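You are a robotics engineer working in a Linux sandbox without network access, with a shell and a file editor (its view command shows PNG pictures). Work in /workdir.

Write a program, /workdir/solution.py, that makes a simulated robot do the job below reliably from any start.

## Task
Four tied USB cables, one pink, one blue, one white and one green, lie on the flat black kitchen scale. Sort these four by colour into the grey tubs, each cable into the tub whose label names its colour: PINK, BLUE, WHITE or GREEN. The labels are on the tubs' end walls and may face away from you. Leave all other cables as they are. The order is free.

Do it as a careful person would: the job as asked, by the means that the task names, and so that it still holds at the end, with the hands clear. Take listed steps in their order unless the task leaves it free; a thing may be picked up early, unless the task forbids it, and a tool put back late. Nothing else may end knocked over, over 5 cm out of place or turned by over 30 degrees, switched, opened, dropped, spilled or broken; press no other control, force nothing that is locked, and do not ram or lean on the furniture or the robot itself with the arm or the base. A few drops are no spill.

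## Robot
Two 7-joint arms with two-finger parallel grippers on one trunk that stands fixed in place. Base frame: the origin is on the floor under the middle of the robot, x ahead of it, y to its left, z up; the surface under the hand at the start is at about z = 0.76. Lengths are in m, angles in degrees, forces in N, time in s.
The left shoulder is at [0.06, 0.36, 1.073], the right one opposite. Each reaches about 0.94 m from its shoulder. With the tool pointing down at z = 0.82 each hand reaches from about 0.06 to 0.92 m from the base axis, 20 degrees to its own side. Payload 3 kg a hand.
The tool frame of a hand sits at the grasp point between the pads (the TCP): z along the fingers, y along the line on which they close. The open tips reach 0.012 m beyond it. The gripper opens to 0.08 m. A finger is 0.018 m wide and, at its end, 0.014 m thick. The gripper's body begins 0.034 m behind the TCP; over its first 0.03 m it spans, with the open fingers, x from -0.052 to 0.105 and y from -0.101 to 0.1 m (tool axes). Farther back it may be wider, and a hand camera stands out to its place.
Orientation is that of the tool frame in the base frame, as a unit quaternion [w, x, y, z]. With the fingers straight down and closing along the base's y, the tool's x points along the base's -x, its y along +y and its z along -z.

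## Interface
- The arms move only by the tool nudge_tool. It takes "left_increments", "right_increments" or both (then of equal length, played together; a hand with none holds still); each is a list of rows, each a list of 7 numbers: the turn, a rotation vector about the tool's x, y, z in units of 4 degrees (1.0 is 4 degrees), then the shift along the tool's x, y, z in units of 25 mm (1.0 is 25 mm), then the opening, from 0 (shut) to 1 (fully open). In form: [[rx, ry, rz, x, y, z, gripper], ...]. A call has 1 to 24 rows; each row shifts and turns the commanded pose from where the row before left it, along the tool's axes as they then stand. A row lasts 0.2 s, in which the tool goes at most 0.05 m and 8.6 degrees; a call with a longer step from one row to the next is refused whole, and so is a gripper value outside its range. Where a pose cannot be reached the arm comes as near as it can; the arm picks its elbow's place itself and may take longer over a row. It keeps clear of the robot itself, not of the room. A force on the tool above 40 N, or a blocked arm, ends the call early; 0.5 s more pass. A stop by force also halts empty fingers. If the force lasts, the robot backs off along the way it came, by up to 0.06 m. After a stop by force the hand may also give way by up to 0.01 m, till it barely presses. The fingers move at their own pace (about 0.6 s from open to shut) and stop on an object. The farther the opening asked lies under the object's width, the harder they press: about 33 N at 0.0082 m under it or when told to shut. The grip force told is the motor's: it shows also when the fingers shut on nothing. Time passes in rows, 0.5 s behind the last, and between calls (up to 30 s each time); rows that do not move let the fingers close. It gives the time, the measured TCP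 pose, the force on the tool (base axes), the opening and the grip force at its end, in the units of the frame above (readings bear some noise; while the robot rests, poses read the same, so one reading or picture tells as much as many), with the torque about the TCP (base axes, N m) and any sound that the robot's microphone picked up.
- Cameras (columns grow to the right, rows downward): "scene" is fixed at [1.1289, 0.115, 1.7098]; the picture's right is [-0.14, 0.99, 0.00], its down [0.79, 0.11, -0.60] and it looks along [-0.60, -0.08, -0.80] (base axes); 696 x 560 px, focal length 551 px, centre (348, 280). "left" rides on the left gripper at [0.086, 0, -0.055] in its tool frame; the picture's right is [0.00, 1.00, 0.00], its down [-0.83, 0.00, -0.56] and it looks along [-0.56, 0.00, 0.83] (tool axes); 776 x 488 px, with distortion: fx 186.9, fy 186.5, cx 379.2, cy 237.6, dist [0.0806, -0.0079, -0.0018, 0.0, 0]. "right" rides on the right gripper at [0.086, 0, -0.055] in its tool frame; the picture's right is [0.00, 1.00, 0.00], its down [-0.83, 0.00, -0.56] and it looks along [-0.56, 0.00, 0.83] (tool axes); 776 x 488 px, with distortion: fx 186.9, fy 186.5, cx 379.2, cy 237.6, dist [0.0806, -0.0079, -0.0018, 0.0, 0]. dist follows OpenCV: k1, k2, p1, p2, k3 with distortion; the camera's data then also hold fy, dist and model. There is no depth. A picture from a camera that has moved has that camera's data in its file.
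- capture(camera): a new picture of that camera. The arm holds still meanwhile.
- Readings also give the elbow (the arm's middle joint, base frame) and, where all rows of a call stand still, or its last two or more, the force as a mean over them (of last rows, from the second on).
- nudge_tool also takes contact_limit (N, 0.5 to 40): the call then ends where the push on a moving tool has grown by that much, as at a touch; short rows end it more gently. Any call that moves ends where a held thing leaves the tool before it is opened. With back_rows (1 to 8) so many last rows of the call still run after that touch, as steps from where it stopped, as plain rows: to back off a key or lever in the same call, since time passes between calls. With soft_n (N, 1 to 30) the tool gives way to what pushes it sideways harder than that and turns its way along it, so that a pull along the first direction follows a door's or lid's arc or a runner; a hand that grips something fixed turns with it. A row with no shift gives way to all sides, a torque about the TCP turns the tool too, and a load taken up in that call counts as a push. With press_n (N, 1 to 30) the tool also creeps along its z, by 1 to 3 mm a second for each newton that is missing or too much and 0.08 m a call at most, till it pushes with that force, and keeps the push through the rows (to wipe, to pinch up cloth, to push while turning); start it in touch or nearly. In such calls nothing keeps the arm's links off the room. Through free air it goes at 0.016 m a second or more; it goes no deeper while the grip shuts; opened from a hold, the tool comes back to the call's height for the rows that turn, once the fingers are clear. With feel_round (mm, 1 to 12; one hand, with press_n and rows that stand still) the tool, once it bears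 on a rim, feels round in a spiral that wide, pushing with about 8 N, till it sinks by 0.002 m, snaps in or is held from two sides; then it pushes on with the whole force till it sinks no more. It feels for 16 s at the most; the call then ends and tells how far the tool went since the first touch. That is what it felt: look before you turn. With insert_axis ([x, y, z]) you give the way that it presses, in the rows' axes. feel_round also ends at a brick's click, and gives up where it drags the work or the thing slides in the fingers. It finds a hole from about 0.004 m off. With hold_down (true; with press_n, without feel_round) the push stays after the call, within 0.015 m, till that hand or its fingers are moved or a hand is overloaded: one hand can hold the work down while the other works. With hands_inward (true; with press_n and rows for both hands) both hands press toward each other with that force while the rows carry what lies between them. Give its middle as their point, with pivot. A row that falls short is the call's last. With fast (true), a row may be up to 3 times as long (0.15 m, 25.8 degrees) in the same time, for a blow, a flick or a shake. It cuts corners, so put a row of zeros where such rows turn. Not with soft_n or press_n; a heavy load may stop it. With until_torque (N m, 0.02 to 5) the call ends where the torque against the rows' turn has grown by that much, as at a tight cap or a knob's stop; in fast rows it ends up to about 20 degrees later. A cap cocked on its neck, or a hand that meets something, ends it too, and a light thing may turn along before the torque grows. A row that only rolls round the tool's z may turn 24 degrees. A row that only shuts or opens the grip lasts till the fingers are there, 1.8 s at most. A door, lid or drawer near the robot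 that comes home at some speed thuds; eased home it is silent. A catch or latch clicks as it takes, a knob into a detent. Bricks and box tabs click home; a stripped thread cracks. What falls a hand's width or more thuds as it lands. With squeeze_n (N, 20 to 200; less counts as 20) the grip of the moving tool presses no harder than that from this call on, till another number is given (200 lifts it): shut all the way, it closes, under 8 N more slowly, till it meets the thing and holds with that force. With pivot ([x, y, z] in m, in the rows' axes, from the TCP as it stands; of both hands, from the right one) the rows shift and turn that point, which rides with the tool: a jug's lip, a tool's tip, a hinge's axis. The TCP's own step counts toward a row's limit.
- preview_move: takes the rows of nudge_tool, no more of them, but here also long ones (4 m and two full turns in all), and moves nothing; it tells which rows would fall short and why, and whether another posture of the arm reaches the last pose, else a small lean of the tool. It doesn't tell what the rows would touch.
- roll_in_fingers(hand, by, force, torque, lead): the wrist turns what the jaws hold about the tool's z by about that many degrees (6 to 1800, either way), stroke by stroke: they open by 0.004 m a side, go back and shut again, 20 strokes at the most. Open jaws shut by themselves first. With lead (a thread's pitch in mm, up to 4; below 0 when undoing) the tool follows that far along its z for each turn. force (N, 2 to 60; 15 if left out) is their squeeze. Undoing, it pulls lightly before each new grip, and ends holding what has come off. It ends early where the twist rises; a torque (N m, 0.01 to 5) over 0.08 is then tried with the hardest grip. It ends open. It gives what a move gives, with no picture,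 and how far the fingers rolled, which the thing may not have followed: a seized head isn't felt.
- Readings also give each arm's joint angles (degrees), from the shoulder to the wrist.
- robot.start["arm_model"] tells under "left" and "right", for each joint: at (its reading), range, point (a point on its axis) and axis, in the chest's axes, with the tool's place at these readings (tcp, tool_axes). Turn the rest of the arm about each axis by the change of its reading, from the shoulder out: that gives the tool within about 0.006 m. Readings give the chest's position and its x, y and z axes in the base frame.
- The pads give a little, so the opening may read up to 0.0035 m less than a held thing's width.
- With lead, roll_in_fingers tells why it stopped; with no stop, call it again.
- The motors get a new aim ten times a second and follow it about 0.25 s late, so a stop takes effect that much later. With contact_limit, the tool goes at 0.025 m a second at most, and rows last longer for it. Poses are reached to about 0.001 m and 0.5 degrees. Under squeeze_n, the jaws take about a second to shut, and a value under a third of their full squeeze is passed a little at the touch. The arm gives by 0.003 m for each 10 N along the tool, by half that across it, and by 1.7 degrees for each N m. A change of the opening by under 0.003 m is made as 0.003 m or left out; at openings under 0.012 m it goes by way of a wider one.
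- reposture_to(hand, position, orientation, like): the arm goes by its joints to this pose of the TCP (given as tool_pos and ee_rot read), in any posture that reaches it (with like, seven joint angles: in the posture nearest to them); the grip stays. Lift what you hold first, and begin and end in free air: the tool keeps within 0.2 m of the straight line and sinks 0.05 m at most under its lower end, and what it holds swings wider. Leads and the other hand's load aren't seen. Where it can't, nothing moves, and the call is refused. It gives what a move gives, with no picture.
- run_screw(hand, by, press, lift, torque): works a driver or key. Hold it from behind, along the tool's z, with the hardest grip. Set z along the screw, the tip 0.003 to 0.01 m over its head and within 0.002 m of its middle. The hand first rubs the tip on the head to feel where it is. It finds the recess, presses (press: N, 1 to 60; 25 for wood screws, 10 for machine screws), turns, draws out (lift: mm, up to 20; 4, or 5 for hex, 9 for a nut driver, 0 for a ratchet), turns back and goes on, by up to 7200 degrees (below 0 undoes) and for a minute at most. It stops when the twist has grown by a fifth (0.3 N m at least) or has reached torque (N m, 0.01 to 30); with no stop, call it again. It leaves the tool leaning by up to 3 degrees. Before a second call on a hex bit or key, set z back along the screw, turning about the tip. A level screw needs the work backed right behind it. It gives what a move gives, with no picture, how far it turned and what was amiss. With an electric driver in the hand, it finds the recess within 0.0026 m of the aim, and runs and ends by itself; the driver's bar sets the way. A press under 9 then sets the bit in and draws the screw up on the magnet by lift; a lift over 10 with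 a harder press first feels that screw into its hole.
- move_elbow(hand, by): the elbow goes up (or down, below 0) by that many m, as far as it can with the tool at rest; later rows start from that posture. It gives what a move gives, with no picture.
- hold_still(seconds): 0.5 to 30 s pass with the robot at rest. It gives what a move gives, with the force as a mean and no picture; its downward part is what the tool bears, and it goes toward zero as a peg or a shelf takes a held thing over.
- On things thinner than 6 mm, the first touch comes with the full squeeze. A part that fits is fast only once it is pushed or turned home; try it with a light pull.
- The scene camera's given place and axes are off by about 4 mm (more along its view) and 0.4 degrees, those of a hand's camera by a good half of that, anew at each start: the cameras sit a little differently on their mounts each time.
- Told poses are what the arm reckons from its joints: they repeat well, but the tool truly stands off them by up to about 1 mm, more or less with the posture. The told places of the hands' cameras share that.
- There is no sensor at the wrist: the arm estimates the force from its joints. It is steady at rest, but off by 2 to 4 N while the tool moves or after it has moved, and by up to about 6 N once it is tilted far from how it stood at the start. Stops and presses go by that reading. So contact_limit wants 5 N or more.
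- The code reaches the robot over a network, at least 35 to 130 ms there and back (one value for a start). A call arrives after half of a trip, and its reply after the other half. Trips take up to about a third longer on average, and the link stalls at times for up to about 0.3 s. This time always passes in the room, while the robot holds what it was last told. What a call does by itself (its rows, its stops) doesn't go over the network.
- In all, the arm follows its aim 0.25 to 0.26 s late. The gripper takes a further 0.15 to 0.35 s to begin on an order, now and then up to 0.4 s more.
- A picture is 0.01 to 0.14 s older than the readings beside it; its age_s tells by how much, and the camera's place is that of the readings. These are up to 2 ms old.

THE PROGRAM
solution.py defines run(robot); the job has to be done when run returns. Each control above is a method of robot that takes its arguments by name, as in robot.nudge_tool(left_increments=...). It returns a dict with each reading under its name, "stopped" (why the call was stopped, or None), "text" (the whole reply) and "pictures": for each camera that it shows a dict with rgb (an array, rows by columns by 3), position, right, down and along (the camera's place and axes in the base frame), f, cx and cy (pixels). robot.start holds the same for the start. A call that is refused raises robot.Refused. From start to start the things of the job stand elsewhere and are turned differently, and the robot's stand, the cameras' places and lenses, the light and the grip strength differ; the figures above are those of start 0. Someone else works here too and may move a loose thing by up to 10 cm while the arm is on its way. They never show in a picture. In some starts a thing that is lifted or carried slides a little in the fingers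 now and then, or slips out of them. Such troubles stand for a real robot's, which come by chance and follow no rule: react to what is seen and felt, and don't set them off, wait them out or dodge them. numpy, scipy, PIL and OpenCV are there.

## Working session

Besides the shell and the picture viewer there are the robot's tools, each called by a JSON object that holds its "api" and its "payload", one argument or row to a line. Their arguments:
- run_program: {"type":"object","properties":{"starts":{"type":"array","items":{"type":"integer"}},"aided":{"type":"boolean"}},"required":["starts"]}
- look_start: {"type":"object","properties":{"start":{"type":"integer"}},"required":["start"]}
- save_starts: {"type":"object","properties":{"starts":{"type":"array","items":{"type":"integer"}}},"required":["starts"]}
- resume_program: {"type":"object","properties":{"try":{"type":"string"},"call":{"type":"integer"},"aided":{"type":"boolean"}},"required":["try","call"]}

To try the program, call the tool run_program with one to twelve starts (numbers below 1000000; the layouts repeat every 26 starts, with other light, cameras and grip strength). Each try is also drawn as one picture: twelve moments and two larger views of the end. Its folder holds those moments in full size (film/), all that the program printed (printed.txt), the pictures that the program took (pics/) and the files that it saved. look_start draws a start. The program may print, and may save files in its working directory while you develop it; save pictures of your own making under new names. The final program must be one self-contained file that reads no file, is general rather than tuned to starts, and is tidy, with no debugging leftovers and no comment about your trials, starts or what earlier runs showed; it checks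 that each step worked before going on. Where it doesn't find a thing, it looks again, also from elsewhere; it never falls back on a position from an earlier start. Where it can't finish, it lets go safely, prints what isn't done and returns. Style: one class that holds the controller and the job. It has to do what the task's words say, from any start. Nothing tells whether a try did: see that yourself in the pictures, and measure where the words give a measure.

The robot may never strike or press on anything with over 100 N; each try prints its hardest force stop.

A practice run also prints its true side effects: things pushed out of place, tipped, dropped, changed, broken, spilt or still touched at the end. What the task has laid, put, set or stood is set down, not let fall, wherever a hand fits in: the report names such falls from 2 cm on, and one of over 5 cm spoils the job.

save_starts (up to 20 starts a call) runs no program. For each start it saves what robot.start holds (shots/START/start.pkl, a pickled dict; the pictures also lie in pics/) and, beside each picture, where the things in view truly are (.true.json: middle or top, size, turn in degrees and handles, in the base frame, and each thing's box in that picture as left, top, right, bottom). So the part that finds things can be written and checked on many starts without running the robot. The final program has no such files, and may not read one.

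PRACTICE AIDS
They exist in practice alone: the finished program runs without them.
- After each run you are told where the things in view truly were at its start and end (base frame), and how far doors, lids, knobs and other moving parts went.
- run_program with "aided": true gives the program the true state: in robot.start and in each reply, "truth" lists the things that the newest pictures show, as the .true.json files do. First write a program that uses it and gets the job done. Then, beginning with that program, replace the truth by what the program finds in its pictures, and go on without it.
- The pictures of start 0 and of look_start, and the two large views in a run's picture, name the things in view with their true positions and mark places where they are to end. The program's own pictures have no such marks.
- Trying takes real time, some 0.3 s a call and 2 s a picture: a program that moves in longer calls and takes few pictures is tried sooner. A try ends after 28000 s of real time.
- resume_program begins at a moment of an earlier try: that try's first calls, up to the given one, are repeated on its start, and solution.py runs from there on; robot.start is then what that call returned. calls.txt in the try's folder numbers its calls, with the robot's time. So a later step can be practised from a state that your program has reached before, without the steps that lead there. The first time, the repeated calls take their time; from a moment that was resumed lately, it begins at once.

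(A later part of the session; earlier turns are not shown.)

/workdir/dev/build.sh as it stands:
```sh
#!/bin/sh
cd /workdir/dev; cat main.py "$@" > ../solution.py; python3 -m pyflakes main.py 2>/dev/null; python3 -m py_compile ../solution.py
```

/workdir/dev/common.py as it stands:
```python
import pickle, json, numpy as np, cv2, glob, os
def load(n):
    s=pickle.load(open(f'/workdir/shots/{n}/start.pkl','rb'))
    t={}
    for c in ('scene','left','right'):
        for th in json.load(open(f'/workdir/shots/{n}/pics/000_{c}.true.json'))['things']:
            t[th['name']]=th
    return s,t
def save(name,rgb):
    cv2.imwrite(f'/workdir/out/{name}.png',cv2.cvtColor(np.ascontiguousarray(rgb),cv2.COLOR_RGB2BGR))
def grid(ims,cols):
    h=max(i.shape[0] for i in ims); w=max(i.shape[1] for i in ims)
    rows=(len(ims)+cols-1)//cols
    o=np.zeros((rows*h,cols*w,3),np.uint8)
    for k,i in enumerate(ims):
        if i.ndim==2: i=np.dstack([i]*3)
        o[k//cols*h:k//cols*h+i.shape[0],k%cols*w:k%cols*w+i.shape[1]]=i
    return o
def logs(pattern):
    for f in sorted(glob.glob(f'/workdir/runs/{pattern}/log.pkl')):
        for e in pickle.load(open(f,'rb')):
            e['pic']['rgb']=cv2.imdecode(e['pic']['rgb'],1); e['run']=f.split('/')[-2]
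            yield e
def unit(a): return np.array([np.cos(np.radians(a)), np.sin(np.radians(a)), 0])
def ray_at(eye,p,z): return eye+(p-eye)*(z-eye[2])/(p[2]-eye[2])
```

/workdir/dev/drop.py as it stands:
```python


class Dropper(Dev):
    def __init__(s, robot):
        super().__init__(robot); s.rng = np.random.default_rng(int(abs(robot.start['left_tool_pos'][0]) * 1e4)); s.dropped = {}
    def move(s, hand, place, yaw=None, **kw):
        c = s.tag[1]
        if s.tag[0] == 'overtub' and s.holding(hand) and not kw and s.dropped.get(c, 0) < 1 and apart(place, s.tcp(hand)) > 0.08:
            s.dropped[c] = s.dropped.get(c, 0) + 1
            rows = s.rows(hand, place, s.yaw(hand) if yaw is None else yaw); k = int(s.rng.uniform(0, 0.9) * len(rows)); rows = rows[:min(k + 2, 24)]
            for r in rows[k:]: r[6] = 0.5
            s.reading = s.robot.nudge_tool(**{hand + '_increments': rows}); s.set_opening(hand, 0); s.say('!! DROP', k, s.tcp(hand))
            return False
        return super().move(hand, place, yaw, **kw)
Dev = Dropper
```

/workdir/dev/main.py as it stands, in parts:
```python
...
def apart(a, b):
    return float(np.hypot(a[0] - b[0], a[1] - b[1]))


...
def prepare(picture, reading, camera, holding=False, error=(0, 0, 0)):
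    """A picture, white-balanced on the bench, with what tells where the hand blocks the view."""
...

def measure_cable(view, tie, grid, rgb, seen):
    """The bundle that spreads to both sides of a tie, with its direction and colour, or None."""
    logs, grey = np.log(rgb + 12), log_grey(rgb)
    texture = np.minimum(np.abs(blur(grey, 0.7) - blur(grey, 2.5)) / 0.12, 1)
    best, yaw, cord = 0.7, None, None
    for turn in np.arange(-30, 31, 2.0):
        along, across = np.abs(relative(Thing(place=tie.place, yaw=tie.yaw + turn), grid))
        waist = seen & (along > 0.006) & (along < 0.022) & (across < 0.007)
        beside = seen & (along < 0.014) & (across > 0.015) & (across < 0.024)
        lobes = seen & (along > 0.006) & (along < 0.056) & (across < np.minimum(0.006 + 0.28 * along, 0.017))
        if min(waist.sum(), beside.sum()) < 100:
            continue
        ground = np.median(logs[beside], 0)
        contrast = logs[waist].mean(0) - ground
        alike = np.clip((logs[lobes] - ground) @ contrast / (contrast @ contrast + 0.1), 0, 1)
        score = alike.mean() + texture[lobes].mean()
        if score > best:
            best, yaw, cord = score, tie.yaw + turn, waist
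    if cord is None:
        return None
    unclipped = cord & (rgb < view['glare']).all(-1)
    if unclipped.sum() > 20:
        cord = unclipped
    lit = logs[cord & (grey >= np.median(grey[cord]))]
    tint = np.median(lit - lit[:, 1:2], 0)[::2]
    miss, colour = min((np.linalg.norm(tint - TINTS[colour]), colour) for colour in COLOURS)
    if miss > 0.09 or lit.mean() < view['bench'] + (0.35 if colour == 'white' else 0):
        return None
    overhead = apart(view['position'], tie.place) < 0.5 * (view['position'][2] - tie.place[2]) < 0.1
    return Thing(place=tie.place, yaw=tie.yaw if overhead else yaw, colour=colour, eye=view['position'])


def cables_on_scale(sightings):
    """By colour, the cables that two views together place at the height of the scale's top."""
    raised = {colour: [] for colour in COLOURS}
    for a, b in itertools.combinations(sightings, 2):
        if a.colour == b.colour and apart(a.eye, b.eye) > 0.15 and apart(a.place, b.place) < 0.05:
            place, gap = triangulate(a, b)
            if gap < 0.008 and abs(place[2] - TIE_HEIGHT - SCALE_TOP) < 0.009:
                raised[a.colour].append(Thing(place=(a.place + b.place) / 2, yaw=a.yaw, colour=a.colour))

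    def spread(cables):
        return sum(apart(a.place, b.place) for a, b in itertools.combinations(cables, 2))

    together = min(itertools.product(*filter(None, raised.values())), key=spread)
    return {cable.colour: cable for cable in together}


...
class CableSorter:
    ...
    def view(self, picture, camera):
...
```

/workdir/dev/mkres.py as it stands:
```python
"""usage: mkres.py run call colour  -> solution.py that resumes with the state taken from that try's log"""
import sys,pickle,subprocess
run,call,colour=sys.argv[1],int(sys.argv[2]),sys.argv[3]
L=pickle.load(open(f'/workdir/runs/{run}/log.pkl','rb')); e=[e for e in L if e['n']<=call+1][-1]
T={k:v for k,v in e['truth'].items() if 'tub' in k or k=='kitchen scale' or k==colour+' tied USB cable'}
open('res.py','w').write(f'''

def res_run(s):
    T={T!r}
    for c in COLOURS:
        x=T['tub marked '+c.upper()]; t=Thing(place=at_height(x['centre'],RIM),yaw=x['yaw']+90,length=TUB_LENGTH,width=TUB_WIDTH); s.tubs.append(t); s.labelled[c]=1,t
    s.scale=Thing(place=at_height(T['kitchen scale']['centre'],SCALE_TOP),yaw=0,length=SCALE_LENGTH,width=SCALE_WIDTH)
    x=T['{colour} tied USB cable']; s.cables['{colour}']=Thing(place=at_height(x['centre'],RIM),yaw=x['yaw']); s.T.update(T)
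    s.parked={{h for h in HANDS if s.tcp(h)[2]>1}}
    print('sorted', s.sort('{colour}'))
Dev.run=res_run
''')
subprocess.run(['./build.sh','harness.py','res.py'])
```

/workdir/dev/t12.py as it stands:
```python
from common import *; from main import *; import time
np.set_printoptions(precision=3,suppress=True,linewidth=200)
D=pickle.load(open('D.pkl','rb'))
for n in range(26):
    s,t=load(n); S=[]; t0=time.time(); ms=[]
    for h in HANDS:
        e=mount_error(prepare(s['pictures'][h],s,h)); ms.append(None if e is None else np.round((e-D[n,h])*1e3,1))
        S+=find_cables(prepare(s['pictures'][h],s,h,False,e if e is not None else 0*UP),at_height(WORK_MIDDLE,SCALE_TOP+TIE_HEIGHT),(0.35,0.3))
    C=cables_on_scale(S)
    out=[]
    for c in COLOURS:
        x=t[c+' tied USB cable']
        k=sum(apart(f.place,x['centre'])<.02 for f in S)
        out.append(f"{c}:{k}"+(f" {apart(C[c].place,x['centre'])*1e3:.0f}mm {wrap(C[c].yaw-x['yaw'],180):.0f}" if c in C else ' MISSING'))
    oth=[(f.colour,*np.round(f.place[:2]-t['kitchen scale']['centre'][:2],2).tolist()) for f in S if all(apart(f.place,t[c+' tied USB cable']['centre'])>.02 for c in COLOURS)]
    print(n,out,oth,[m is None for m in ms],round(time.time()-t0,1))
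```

{"api": "resume_program", "payload": {
  "try": "008_start3",
  "call": 17,
  "aided": true
}}

```text
start 3: the program ran to its end; ended at 68 s after 34 calls; force stops 0; side effects: none; picture: runs/012_start3/film.png
truly, at the start (base frame, m): pink tied USB cable middle [0.545, -0.049, 0.786], turned -90.0 degrees; tub marked PINK middle [0.642, 0.305, 0.782], turned -72.0 degrees; blue tied USB cable middle [0.6, -0.05, 0.785], turned -90.0 degrees; tub marked BLUE middle [0.654, 0.152, 0.782], turned 97.0 degrees; white tied USB cable middle [0.656, -0.049, 0.785], turned -90.0 degrees; tub marked WHITE middle [0.682, -0.24, 0.782], turned -80.0 degrees; green tied USB cable middle [0.711, -0.05, 0.785], turned -90.0 degrees; tub marked GREEN middle [0.65, -0.38, 0.782], turned -90.0 degrees; copper wool tip cleaner middle [0.82, 0.143, 0.776], turned -90.0 degrees; kitchen scale tare button middle [0.544, -0.105, 0.779], slid to -0.0 (shut 0.0, open 0.002); holder jaw middle [0.854, 0.217, 0.776], slid to -0.0 (shut 0.0, open 0.03); circuit board holder middle [0.855, 0.217, 0.769], turned -112.0 degrees; rosin dish middle [0.861, 0.273, 0.763], turned -90.0 degrees; kitchen scale middle [0.63, -0.05, 0.769], turned -90.0 degrees; lamp shade middle [1.025, 0.238, 0.984], turned to -0.0 degrees (shut -25.0, open 35.0); green wide USB plug middle [0.791, -0.005, 0.763], turned 114.0 degrees
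truly, at the end (base frame, m): pink tied USB cable middle [0.646, 0.308, 0.771], turned -163.0 degrees; tub marked PINK middle [0.642, 0.306, 0.782], turned -72.0 degrees; blue tied USB cable middle [0.6, -0.05, 0.785], turned -90.0 degrees; tub marked BLUE middle [0.654, 0.144, 0.782], turned 98.0 degrees; white tied USB cable middle [0.656, -0.049, 0.785], turned -90.0 degrees; tub marked WHITE middle [0.682, -0.24, 0.782], turned -80.0 degrees; green tied USB cable middle [0.711, -0.05, 0.785], turned -90.0 degrees; tub marked GREEN middle [0.65, -0.38, 0.782], turned -90.0 degrees; rosin dish middle [0.861, 0.273, 0.763], turned -90.0 degrees; holder jaw middle [0.854, 0.217, 0.776], slid to -0.0 (shut 0.0, open 0.03); circuit board holder middle [0.855, 0.217, 0.769], turned -112.0 degrees; copper wool tip cleaner middle [0.82, 0.143, 0.776], turned -90.0 degrees; copper wire spool middle [0.909, 0.364, 0.775], turned -90.0 degrees; paste pot lid middle [0.951, 0.266, 0.784], turned -90.0 degrees; green paste pot middle [0.951, 0.266, 0.773], turned -90.0 degrees; green solder spool middle [0.943, 0.21, 0.775], turned -110.0 degrees
truly, parts that move: kitchen scale tare button slides from 0 (shut) to 2 (open) mm: -0 at the start, -0 to -0 on the way, -0 at the end; holder jaw slides from 0 (shut) to 30 (open) mm: -0 at the start, -0 to -0 on the way, -0 at the end; lamp shade turns from -25 (shut) to 35 (open) degrees: -0 at the start, -0 to -0 on the way, -0 at the end
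sorted True
#8 t=34 ('locate', 'pink') !! locate True 4 [0.6489 0.2276 0.7714] -163 ([0.652, 0.225, 0.767], -164.0, 180)
#8 t=34 ('locate', 'pink') !! tub tub marked PINK False 0.0 0.0
#8 t=34 ('pick', 'pink') !! pick None 0.04 calls 0
#8 t=34 ('slide', 'pink') !! room [0.6489 0.2276 0.7714] -163 [0.5484 0.1973 0.7714]
#17 t=49 ('locate', 'pink') !! tub tub marked PINK False 0.0 0.0
calls 34 pics 10 t 68.2
```

```bash
cd /workdir/dev; python3 mkres.py 008_start3 63 blue
```

```text
(no output)
```

{"api": "resume_program", "payload": {
  "try": "008_start3",
  "call": 63,
  "aided": true
}}

```text
start 3: the program ran to its end; ended at 120 s after 36 calls; force stops 0; side effects: none; picture: runs/013_start3/film.png
truly, at the start (base frame, m): pink tied USB cable middle [0.545, -0.049, 0.786], turned -90.0 degrees; tub marked PINK middle [0.642, 0.305, 0.782], turned -72.0 degrees; blue tied USB cable middle [0.6, -0.05, 0.785], turned -90.0 degrees; tub marked BLUE middle [0.654, 0.152, 0.782], turned 97.0 degrees; white tied USB cable middle [0.656, -0.049, 0.785], turned -90.0 degrees; tub marked WHITE middle [0.682, -0.24, 0.782], turned -80.0 degrees; green tied USB cable middle [0.711, -0.05, 0.785], turned -90.0 degrees; tub marked GREEN middle [0.65, -0.38, 0.782], turned -90.0 degrees; copper wool tip cleaner middle [0.82, 0.143, 0.776], turned -90.0 degrees; kitchen scale tare button middle [0.544, -0.105, 0.779], slid to -0.0 (shut 0.0, open 0.002); holder jaw middle [0.854, 0.217, 0.776], slid to -0.0 (shut 0.0, open 0.03); circuit board holder middle [0.855, 0.217, 0.769], turned -112.0 degrees; rosin dish middle [0.861, 0.273, 0.763], turned -90.0 degrees; kitchen scale middle [0.63, -0.05, 0.769], turned -90.0 degrees; lamp shade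 middle [1.025, 0.238, 0.984], turned to -0.0 degrees (shut -25.0, open 35.0); green wide USB plug middle [0.791, -0.005, 0.763], turned 114.0 degrees
truly, at the end (base frame, m): pink tied USB cable middle [0.652, 0.227, 0.767], turned -168.0 degrees; tub marked PINK middle [0.643, 0.305, 0.782], turned -72.0 degrees; blue tied USB cable middle [0.653, 0.151, 0.771], turned 3.0 degrees; tub marked BLUE middle [0.654, 0.154, 0.782], turned 93.0 degrees; white tied USB cable middle [0.656, -0.049, 0.785], turned -90.0 degrees; tub marked WHITE middle [0.682, -0.24, 0.782], turned -80.0 degrees; green tied USB cable middle [0.711, -0.05, 0.785], turned -90.0 degrees; tub marked GREEN middle [0.65, -0.38, 0.782], turned -90.0 degrees; copper wool tip cleaner middle [0.82, 0.143, 0.776], turned -90.0 degrees; kitchen scale middle [0.63, -0.05, 0.769], turned -90.0 degrees; holder jaw middle [0.854, 0.217, 0.776], slid to -0.0 (shut 0.0, open 0.03); circuit board holder middle [0.855, 0.217, 0.769], turned -112.0 degrees; green wide USB plug middle [0.791, -0.005, 0.763], turned 114.0 degrees; rosin dish middle [0.861, 0.273, 0.763], turned -90.0 degrees; green small USB plug middle [0.787, -0.084, 0.764], turned -122.0 degrees; green untied USB cable middle [0.839, -0.05, 0.764]
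truly, parts that move: kitchen scale tare button slides from 0 (shut) to 2 (open) mm: -0 at the start, -0 to -0 on the way, -0 at the end; holder jaw slides from 0 (shut) to 30 (open) mm: -0 at the start, -0 to -0 on the way, -0 at the end; lamp shade turns from -25 (shut) to 35 (open) degrees: -0 at the start, -0 to -0 on the way, -0 at the end
sorted True
#8 t=79 ('locate', 'blue') !! locate True 4 [0.6131 0.0624 0.7704] 178 ([0.616, 0.064, 0.767], 177.0, 0)
#8 t=79 ('locate', 'blue') !! tub tub marked BLUE False 0.0 0.0
#8 t=79 ('pick', 'blue') !! pick None 0.04 calls 0
#8 t=79 ('slide', 'blue') !! room [0.6131 0.0624 0.7704] 178 [0.53   0.0802 0.7704]
#15 t=92 ('locate', 'blue') !! moved tub marked BLUE [0.656, 0.147, 0.782] 97.0 [0.654, 0.153, 0.782] 93.0
#24 t=102 ('overtub', 'blue') !! tub tub marked BLUE False 0.0073 -4.0
#29 t=111 ('overtub', 'blue') !! over True 3 0.0189 (array([ 0.0036, -0.0035,  0.008 ]), 1)
calls 36 pics 11 t 120.0
```

```bash
cd /workdir/dev; cat t21.py; grep -n "pink" ../runs/010_start0/trace.txt | sed -n 14,40p | cut -c1-200; python3 - <<'E'
import sys; sys.path.insert(0,'/workdir/dev')
from common import *
print([(e['n'],e['tag']) for e in logs('010_start0')][:22])
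E
```

```text
from common import *; import main as M; from main import *; import sys
np.set_printoptions(precision=3,suppress=True,linewidth=200)
src=open('main.py').read()
src=src.replace("    if thickness > 0.0085","    DBG.append(('tie',round(float(peak),2),round(thickness*1e3,1),round(length*1e3,1)))\n    if thickness > 0.0085").replace("    if cord is None:","    DBG.append(('score',round(float(best),2)))\n    if cord is None:").replace("    if miss > 0.09","    DBG.append((colour,tint.round(3),round(float(miss),3),round(float(lit.mean()-view['bench']),2)))\n    if miss > 0.09")
G={'DBG':[]}; exec(src,G)
ims=[]
for run,ns in eval(sys.argv[1]).items():
  for e in logs(run):
    if e['n'] in ns:
        V=prepare(e['pic'],e['read'],e['cam'],e['holding'],e['error']); x=e['truth'][e['tag'][1]+' tied USB cable']; G['DBG'].clear()
        f=G['find_cables'](V,np.add(x['centre'],[0,0,.005]),(.02,.02)); print(run,e['n'],e['tag'],x['centre'],x['tilt'],len(f),G['DBG'])
        ims.append(e['pic']['rgb'])
save('z',grid(ims,2))
24:#23 t=37 ('locate', 'pink') .. move left [0.5449 0.1777 0.835 ] -68.5813 calls 1 err [ 0.2761 -0.7009  0.2   ]
25:#25 t=38 ('locate', 'pink') .. move left [0.5584 0.1422 0.89  ] -68.5813 calls 1 err [ 0.4157  0.5991 -0.1   ]
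26:#27 t=39 ('locate', 'pink') .. move left [0.5433 0.18   0.835 ] -70.4871 calls 1 err [-0.33   -0.5159  0.1   ]
27:#28 t=39 ('locate', 'pink') !! locate True 5 [0.5438 0.18   0.7838] -70 ([0.543, 0.18, 0.779], -68.0, 90)
28:#29 t=40 ('pick', 'pink') .. move left [0.5438 0.18   0.8351] -70.4871 calls 1 err [-0.3943 -0.0708  0.    ]
29:#30 t=43 ('pick', 'pink') .. move left [0.5438 0.18   0.7853] -70.4871 calls 1 err [ 0.1057  0.5292 -0.1086]
30:#31 t=44 ('pick', 'pink') .. pick 0.0251 0.0124 calls 3
31:#32 t=45 ('pick', 'pink') .. move left [0.544  0.1806 0.8601] None calls 1 err [ 0.5 -0.5  0.2]
32:#33 t=47 ('overtub', 'pink') .. move left [0.652  0.414  0.8601] None calls 1 err [-0.9  1.2 -0.8]
33:#34 t=49 ('overtub', 'pink') .. move left [0.652  0.414  0.8601] -31.0 calls 1 err [-0.6 -0.5 -0.3]
34:#35 t=49 ('overtub', 'pink') .. tub tub marked PINK True 0.0 1.0
35:#36 t=50 ('overtub', 'pink') .. move left [0.652  0.415  0.8601] -32.0 calls 1 err [0.4 0.5 0.1]
36:#37 t=50 ('overtub', 'pink') .. tub tub marked PINK True 0.001 1.0
37:#38 t=51 ('overtub', 'pink') .. move left [0.652  0.416  0.8601] -32.0 calls 1 err [ 0.3 -0.2  0.3]
38:#38 t=51 ('overtub', 'pink') .. over True 2 0.0124 (array([-0.001 , -0.0003,  0.0064]), 90)
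39:#39 t=51 ('overtub', 'pink') .. stop stopped in row 3 (left hand): the force on the tool changed by as much as was asked; the commanded pose now lies on the row's line, as far along as the tool got
40:#39 t=55 ('overtub', 'pink') .. move left [0.6523 0.4158 0.774 ] None calls 1 err [-0.2  0.8 15. ]
41:#40 t=55 ('overtub', 'pink') .. stop stopped in row 1 (left hand): the force on the tool changed by as much as was asked; the commanded pose now lies on the row's line, as far along as the tool got
42:#40 t=56 ('overtub', 'pink') .. move left [0.6521 0.4166 0.774 ] None calls 1 err [ 0.3 -0.1 14.9]
43:#42 t=58 ('overtub', 'pink') .. move left [0.6524 0.4165 0.835 ] None calls 1 err [-0.8 -1.  -0.7]
44:#43 t=59 ('locate', 'pink') .. move left [0.6871 0.394  0.89  ] -32.0475 calls 1 err [ 0.248   0.8555 -0.2   ]
45:#45 t=61 ('locate', 'pink') .. move left [0.6783 0.4158 0.965 ] 0 calls 1 err [ 0.5 -0.4  0.3]
46:#47 t=64 ('locate', 'pink') .. move left [0.6612 0.3914 0.965 ] -70 calls 1 err [-0.5925 -0.168   0.2   ]
47:#49 t=68 ('locate', 'pink') .. move left [0.6433 0.4051 0.965 ] 50 calls 1 err [ 0.299  -0.1754  0.8   ]
48:#51 t=71 ('locate', 'pink') .. move left [0.5  0.42 1.05] 0 calls 1 err [ 0.2  0.9 -0.7]
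49:#54 t=71 ('locate', 'pink') !! search False [0.6523 0.4158 0.776 ]
50:#54 t=71 ('locate', 'pink') !! locate False 7 [0.6523 0.4158 0.776 ] -32 ([0.653, 0.416, 0.783], -32.0, 90)
[(3, ('label', '')), (7, ('label', '')), (9, ('locate', 'pink')), (11, ('locate', 'pink')), (20, ('locate', 'pink')), (22, ('locate', 'pink')), (24, ('locate', 'pink')), (26, ('locate', 'pink')), (28, ('locate', 'pink')), (35, ('overtub', 'pink')), (37, ('overtub', 'pink')), (44, ('locate', 'pink')), (46, ('locate', 'pink')), (48, ('locate', 'pink')), (50, ('locate', 'pink')), (52, ('locate', 'pink')), (53, ('locate', 'pink')), (54, ('locate', 'pink')), (57, ('locate', 'blue')), (59, ('locate', 'blue')), (68, ('locate', 'blue')), (70, ('locate', 'blue'))]
```

```bash
cd /workdir/dev; python3 t21.py "{'010_start0':(26,44,46,48)}"
```

```text
010_start0 26 ('locate', 'pink') [0.543, 0.18, 0.779] 90 1 [('tie', 1.24, np.float64(3.5), np.float64(11.9)), ('score', 1.11), ('pink', array([0.206, 0.055], dtype=float32), 0.008, 0.87)]
010_start0 44 ('locate', 'pink') [0.653, 0.416, 0.783] 90 0 [('tie', 1.17, np.float64(3.4), np.float64(10.3)), ('score', 0.7)]
010_start0 46 ('locate', 'pink') [0.653, 0.416, 0.783] 90 0 [('tie', 0.98, np.float64(3.3), np.float64(10.5)), ('score', 0.7)]
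010_start0 48 ('locate', 'pink') [0.653, 0.416, 0.783] 90 0 [('tie', 1.01, np.float64(3.1), np.float64(9.6)), ('score', 0.7)]
```

View /workdir/out/z.png

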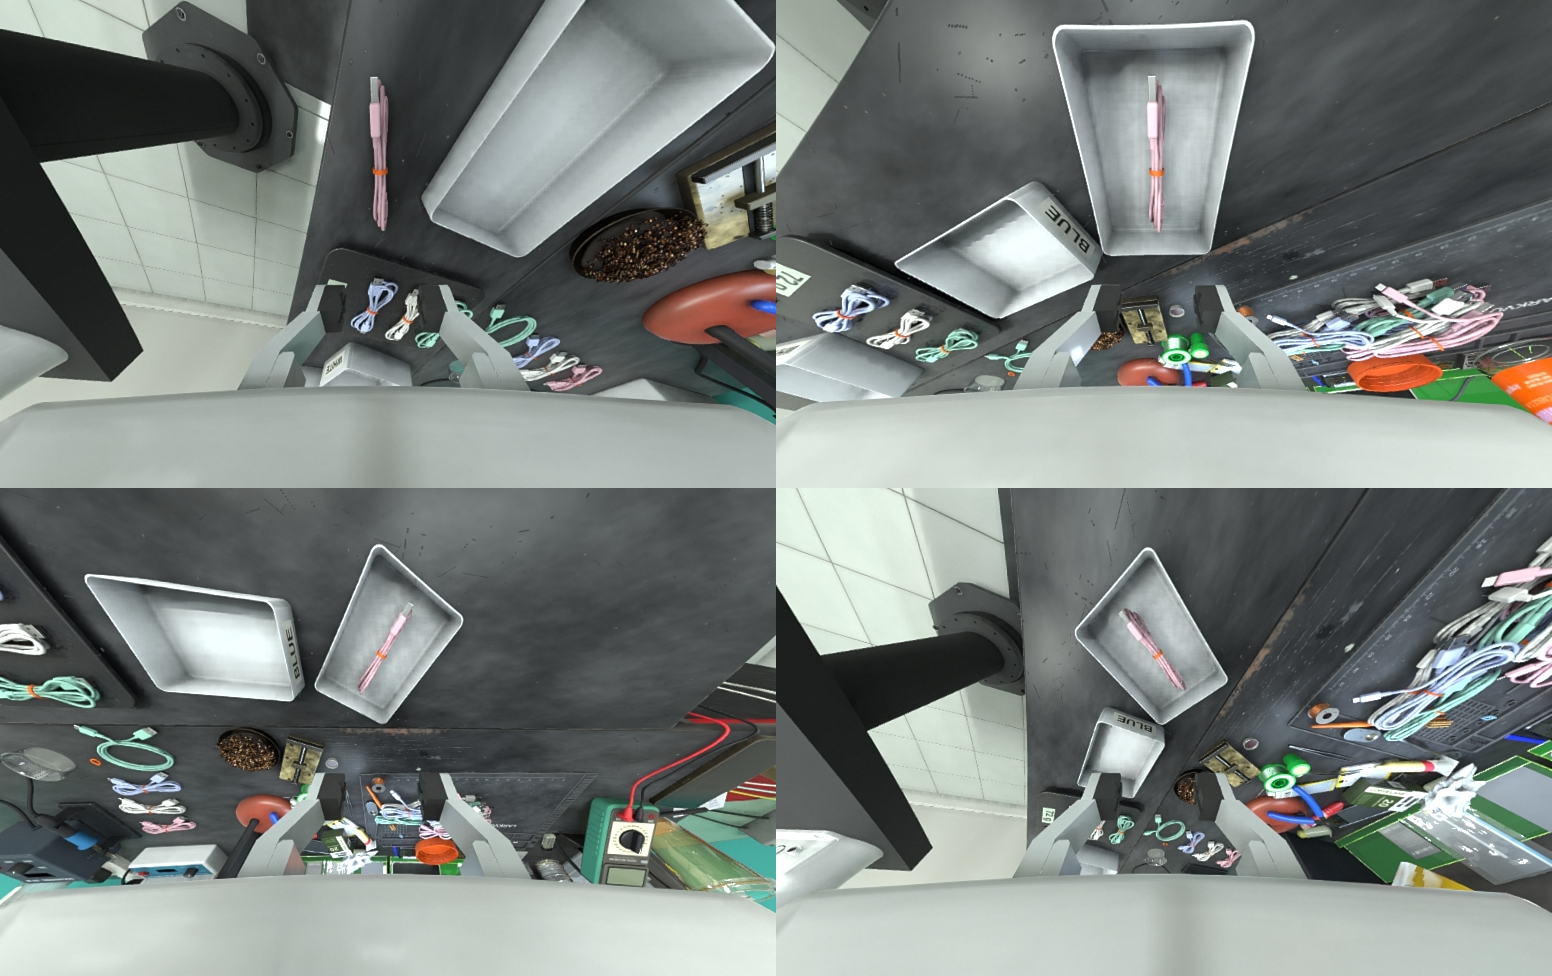

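```bash
cd /workdir/dev; cat > t31.py <<'E'
from common import *; import main as M; from main import *; import sys
src=open('main.py').read()
src=src.replace("best, yaw, cord = 0.7, None, None","best, yaw, cord = 0.2, None, None").replace("colour=colour, eye=view['position'])","colour=colour, eye=view['position'], score=best)")
G={}; exec(src,G)
from multiprocessing import Pool
def f(e):
    V=prepare(e['pic'],e['read'],e['cam'],e['holding'],e['error']); c=e['tag'][1]; x=e['truth'].get(c+' tied USB cable')
    if not x: return []
    out=[]
    for k in G['find_cables'](V,np.add(x['centre'],[0,0,.005]),(.3,.3)):
        t=e['truth'].get(k.colour+' tied USB cable')
        d=apart(k.place,t['centre']) if t else 9
        out.append((e['run'],e['n'],c,k.colour,round(d,3),round(float(k.score),2),k.place.round(3).tolist(),t and t['tilt']))
    return out
E=[e for p in ('010_*','007_start100*') for e in logs(p) if e['tag'][0]=='locate']
with Pool(os.cpu_count()) as p: R=sum(p.map(f,E),[])
print(len(E),len(R))
own=[r for r in R if r[2]==r[3] and r[4]<.015]
print('own low',sorted(own,key=lambda r:r[5])[:14])
print('others <.7 and not a real one:'); 
for r in R:
    if r[5]<.7 and r[4]>.05: print(r)
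E
python3 t31.py | cut -c1-1500 | head -50
```

```text
342 783
own low [('010_start0', 52, 'pink', 'pink', 0.002, 0.36, [0.652, 0.414, 0.788], 90), ('010_start0', 191, 'pink', 'pink', 0.002, 0.41, [0.652, 0.414, 0.788], 90), ('010_start0', 193, 'pink', 'pink', 0.011, 0.43, [0.661, 0.409, 0.788], 90), ('010_start0', 46, 'pink', 'pink', 0.0, 0.44, [0.653, 0.416, 0.788], 90), ('010_start0', 185, 'pink', 'pink', 0.001, 0.44, [0.653, 0.415, 0.788], 90), ('010_start0', 54, 'pink', 'pink', 0.011, 0.45, [0.661, 0.409, 0.788], 90), ('010_start0', 48, 'pink', 'pink', 0.002, 0.52, [0.654, 0.417, 0.788], 90), ('010_start0', 183, 'pink', 'pink', 0.001, 0.55, [0.654, 0.416, 0.788], 90), ('010_start0', 189, 'pink', 'pink', 0.003, 0.55, [0.652, 0.414, 0.788], 90), ('010_start0', 44, 'pink', 'pink', 0.001, 0.59, [0.654, 0.417, 0.788], 90), ('010_start0', 187, 'pink', 'pink', 0.002, 0.6, [0.654, 0.417, 0.788], 90), ('010_start0', 50, 'pink', 'pink', 0.003, 0.67, [0.652, 0.413, 0.788], 90), ('010_start2', 175, 'blue', 'blue', 0.004, 0.7, [0.649, 0.181, 0.825], 8), ('010_start2', 179, 'blue', 'blue', 0.004, 0.7, [0.649, 0.18, 0.825], 8)]
others <.7 and not a real one:
('010_start0', 93, 'green', 'blue', 0.336, 0.65, [0.981, 0.201, 0.79], 0)
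('007_start1001', 50, 'green', 'white', 0.381, 0.67, [1.033, 0.198, 0.79], 0)
('007_start1004', 49, 'blue', 'white', 0.419, 0.56, [0.713, 0.406, 0.776], 0)
('007_start1004', 106, 'blue', 'white', 0.614, 0.57, [0.714, 0.406, 0.776], 0)
```

```bash
cd /workdir/dev; python3 - <<'E'
s=open('main.py').read()
old=s[s.index("        lobes = seen & (along > 0.006)"):s.index("    if cord is None:")]
new='''        if min(waist.sum(), beside.sum()) < 100:
            continue
        ground = np.median(logs[beside], 0)
        contrast = logs[waist].mean(0) - ground
        lobes = seen & (along > 0.006) & (along < 0.056) & (across < np.minimum(0.006 + 0.28 * along, 0.017))
        likeness = np.clip((logs[lobes] - ground) @ contrast / (contrast @ contrast + 0.1), 0, 1) + texture[lobes]
        lying_flat, on_edge = likeness.mean(), 0.75 * likeness[across[lobes] < 0.007].mean()
        if max(lying_flat, on_edge) > best:
            best, yaw, cord = max(lying_flat, on_edge), tie.yaw + turn, waist
'''
s=s.replace(old,new)
open('main.py','w').write(s)
E
python3 t31.py | cut -c1-1500 | head -50; sed -i 's/r\[5\]<.7 and/r[5]<.9 and/' t31.py;  python3 t31.py | tail -n +4 | cut -c1-150 | head -40
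```

```text
342 783
own low [('010_start0', 52, 'pink', 'pink', 0.002, 0.37, [0.652, 0.414, 0.788], 90), ('010_start0', 191, 'pink', 'pink', 0.002, 0.41, [0.652, 0.414, 0.788], 90), ('010_start0', 185, 'pink', 'pink', 0.001, 0.47, [0.653, 0.415, 0.788], 90), ('010_start0', 46, 'pink', 'pink', 0.0, 0.48, [0.653, 0.416, 0.788], 90), ('010_start0', 193, 'pink', 'pink', 0.011, 0.49, [0.661, 0.409, 0.788], 90), ('010_start0', 54, 'pink', 'pink', 0.011, 0.51, [0.661, 0.409, 0.788], 90), ('010_start0', 189, 'pink', 'pink', 0.003, 0.55, [0.652, 0.414, 0.788], 90), ('010_start0', 48, 'pink', 'pink', 0.002, 0.57, [0.654, 0.417, 0.788], 90), ('010_start0', 183, 'pink', 'pink', 0.001, 0.58, [0.654, 0.416, 0.788], 90), ('010_start0', 187, 'pink', 'pink', 0.002, 0.62, [0.654, 0.417, 0.788], 90), ('010_start0', 44, 'pink', 'pink', 0.001, 0.63, [0.654, 0.417, 0.788], 90), ('010_start0', 50, 'pink', 'pink', 0.003, 0.67, [0.652, 0.413, 0.788], 90), ('010_start2', 175, 'blue', 'blue', 0.004, 0.7, [0.649, 0.181, 0.825], 8), ('010_start2', 179, 'blue', 'blue', 0.004, 0.7, [0.649, 0.18, 0.825], 8)]
others <.7 and not a real one:
('010_start0', 93, 'green', 'blue', 0.336, 0.65, [0.981, 0.201, 0.79], 0)
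('007_start1001', 50, 'green', 'white', 0.381, 0.67, [1.033, 0.198, 0.79], 0)
('007_start1004', 49, 'blue', 'white', 0.419, 0.56, [0.713, 0.406, 0.776], 0)
('007_start1004', 106, 'blue', 'white', 0.614, 0.57, [0.714, 0.406, 0.776], 0)
('010_start0', 11, 'pink', 'white', 0.138, 0.8, [0.788, -0.04, 0.791], 0)
('010_start0', 46, 'pink', 'white', 0.096, 0.81, [0.914, 0.399, 0.788], 1)
('010_start0', 48, 'pink', 'white', 0.477, 0.73, [0.916, 0.401, 0.788], 0)
('010_start0', 50, 'pink', 'white', 0.467, 0.8, [0.911, 0.392, 0.788], 0)
('010_start0', 93, 'green', 'blue', 0.336, 0.65, [0.981, 0.201, 0.79], 0)
('010_start0', 185, 'pink', 'white', 0.654, 0.72, [0.914, 0.399, 0.788], 0)
('010_start0', 187, 'pink', 'white', 0.657, 0.73, [0.915, 0.402, 0.788], 0)
('010_start0', 189, 'pink', 'white', 0.645, 0.81, [0.91, 0.392, 0.788], 0)
('010_start2', 73, 'green', 'white', 0.378, 0.76, [0.98, 0.195, 0.79], 0)
('010_start3', 91, 'green', 'white', 0.374, 0.75, [0.976, 0.144, 0.79], 0)
('007_start1001', 7, 'pink', 'white', 0.172, 0.85, [0.855, -0.086, 0.791], 0)
('007_start1001', 23, 'pink', 'white', 0.475, 0.75, [0.972, 0.394, 0.776], 0)
('007_start1001', 27, 'blue', 'white', 0.185, 0.85, [0.869, -0.088, 0.79], 0)
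('007_start1001', 50, 'green', 'white', 0.381, 0.67, [1.033, 0.198, 0.79], 0)
('007_start1001', 104, 'pink', 'white', 0.635, 0.7, [0.97, 0.396, 0.776], 0)
('007_start1002', 51, 'green', 'white', 0.365, 0.77, [1.027, 0.144, 0.79], 0)
('007_start1002', 101, 'blue', 'white', 0.611, 0.72, [0.82, 0.37, 0.776], 0)
('007_start1003', 17, 'pink', 'white', 0.135, 0.84, [0.736, -0.038, 0.791], 0)
('007_start1003', 57, 'green', 'white', 0.381, 0.74, [0.932, 0.198, 0.79], 0)
('007_start1004', 13, 'pink', 'white', 0.137, 0.87, [0.737, -0.041, 0.791], 0)
('007_start1004', 49, 'blue', 'white', 0.419, 0.56, [0.713, 0.406, 0.776], 0)
('007_start1004', 106, 'blue', 'white', 0.614, 0.57, [0.714, 0.406, 0.776], 0)
('007_start1005', 9, 'pink', 'white', 0.138, 0.84, [0.788, -0.04, 0.791], 0)
('007_start1005', 49, 'green', 'white', 0.382, 0.74, [0.982, 0.2, 0.79], 0)
```

```bash
cd /workdir/dev; python3 - <<'E'
s=open('main.py').read(); v=open('main_v1.py').read()
a=s[s.index("def measure_cable("):s.index("def cables_on_scale(")]
b=v[v.index("def measure_cable("):v.index("def cables_on_scale(")].replace("best, yaw, cord = 0.7,","best, yaw, cord = 0.5,")
open('main.py','w').write(s.replace(a,b))
E
python3 t12.py | tail -8; ./build.sh harness.py drop.py
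```

```text
18 ['pink:2 7mm -5', 'blue:2 3mm 3', 'white:2 1mm 3', 'green:2 0mm -7'] [('white', 0.36, 0.2)] [False, False] 1.1
19 ['pink:2 2mm -2', 'blue:2 1mm 1', 'white:2 2mm 1', 'green:2 2mm -9'] [] [False, False] 1.0
20 ['pink:2 3mm -3', 'blue:2 2mm -3', 'white:2 2mm 1', 'green:2 1mm -7'] [] [False, False] 1.1
21 ['pink:1 MISSING', 'blue:2 1mm 2', 'white:2 2mm 1', 'green:2 2mm -7'] [('white', 0.36, 0.2)] [False, False] 1.1
22 ['pink:2 3mm 0', 'blue:2 1mm 2', 'white:2 2mm 1', 'green:2 1mm -6'] [('white', 0.36, 0.21)] [False, False] 1.2
23 ['pink:2 3mm -1', 'blue:2 2mm 1', 'white:2 1mm 2', 'green:2 0mm -7'] [] [False, False] 1.2
24 ['pink:2 4mm -3', 'blue:2 1mm 2', 'white:2 2mm 3', 'green:2 2mm -8'] [('white', 0.35, 0.2)] [False, False] 1.2
25 ['pink:2 4mm -1', 'blue:2 3mm 2', 'white:2 1mm 4', 'green:2 2mm -7'] [('pink', 0.42, -0.05)] [False, False] 1.0
```

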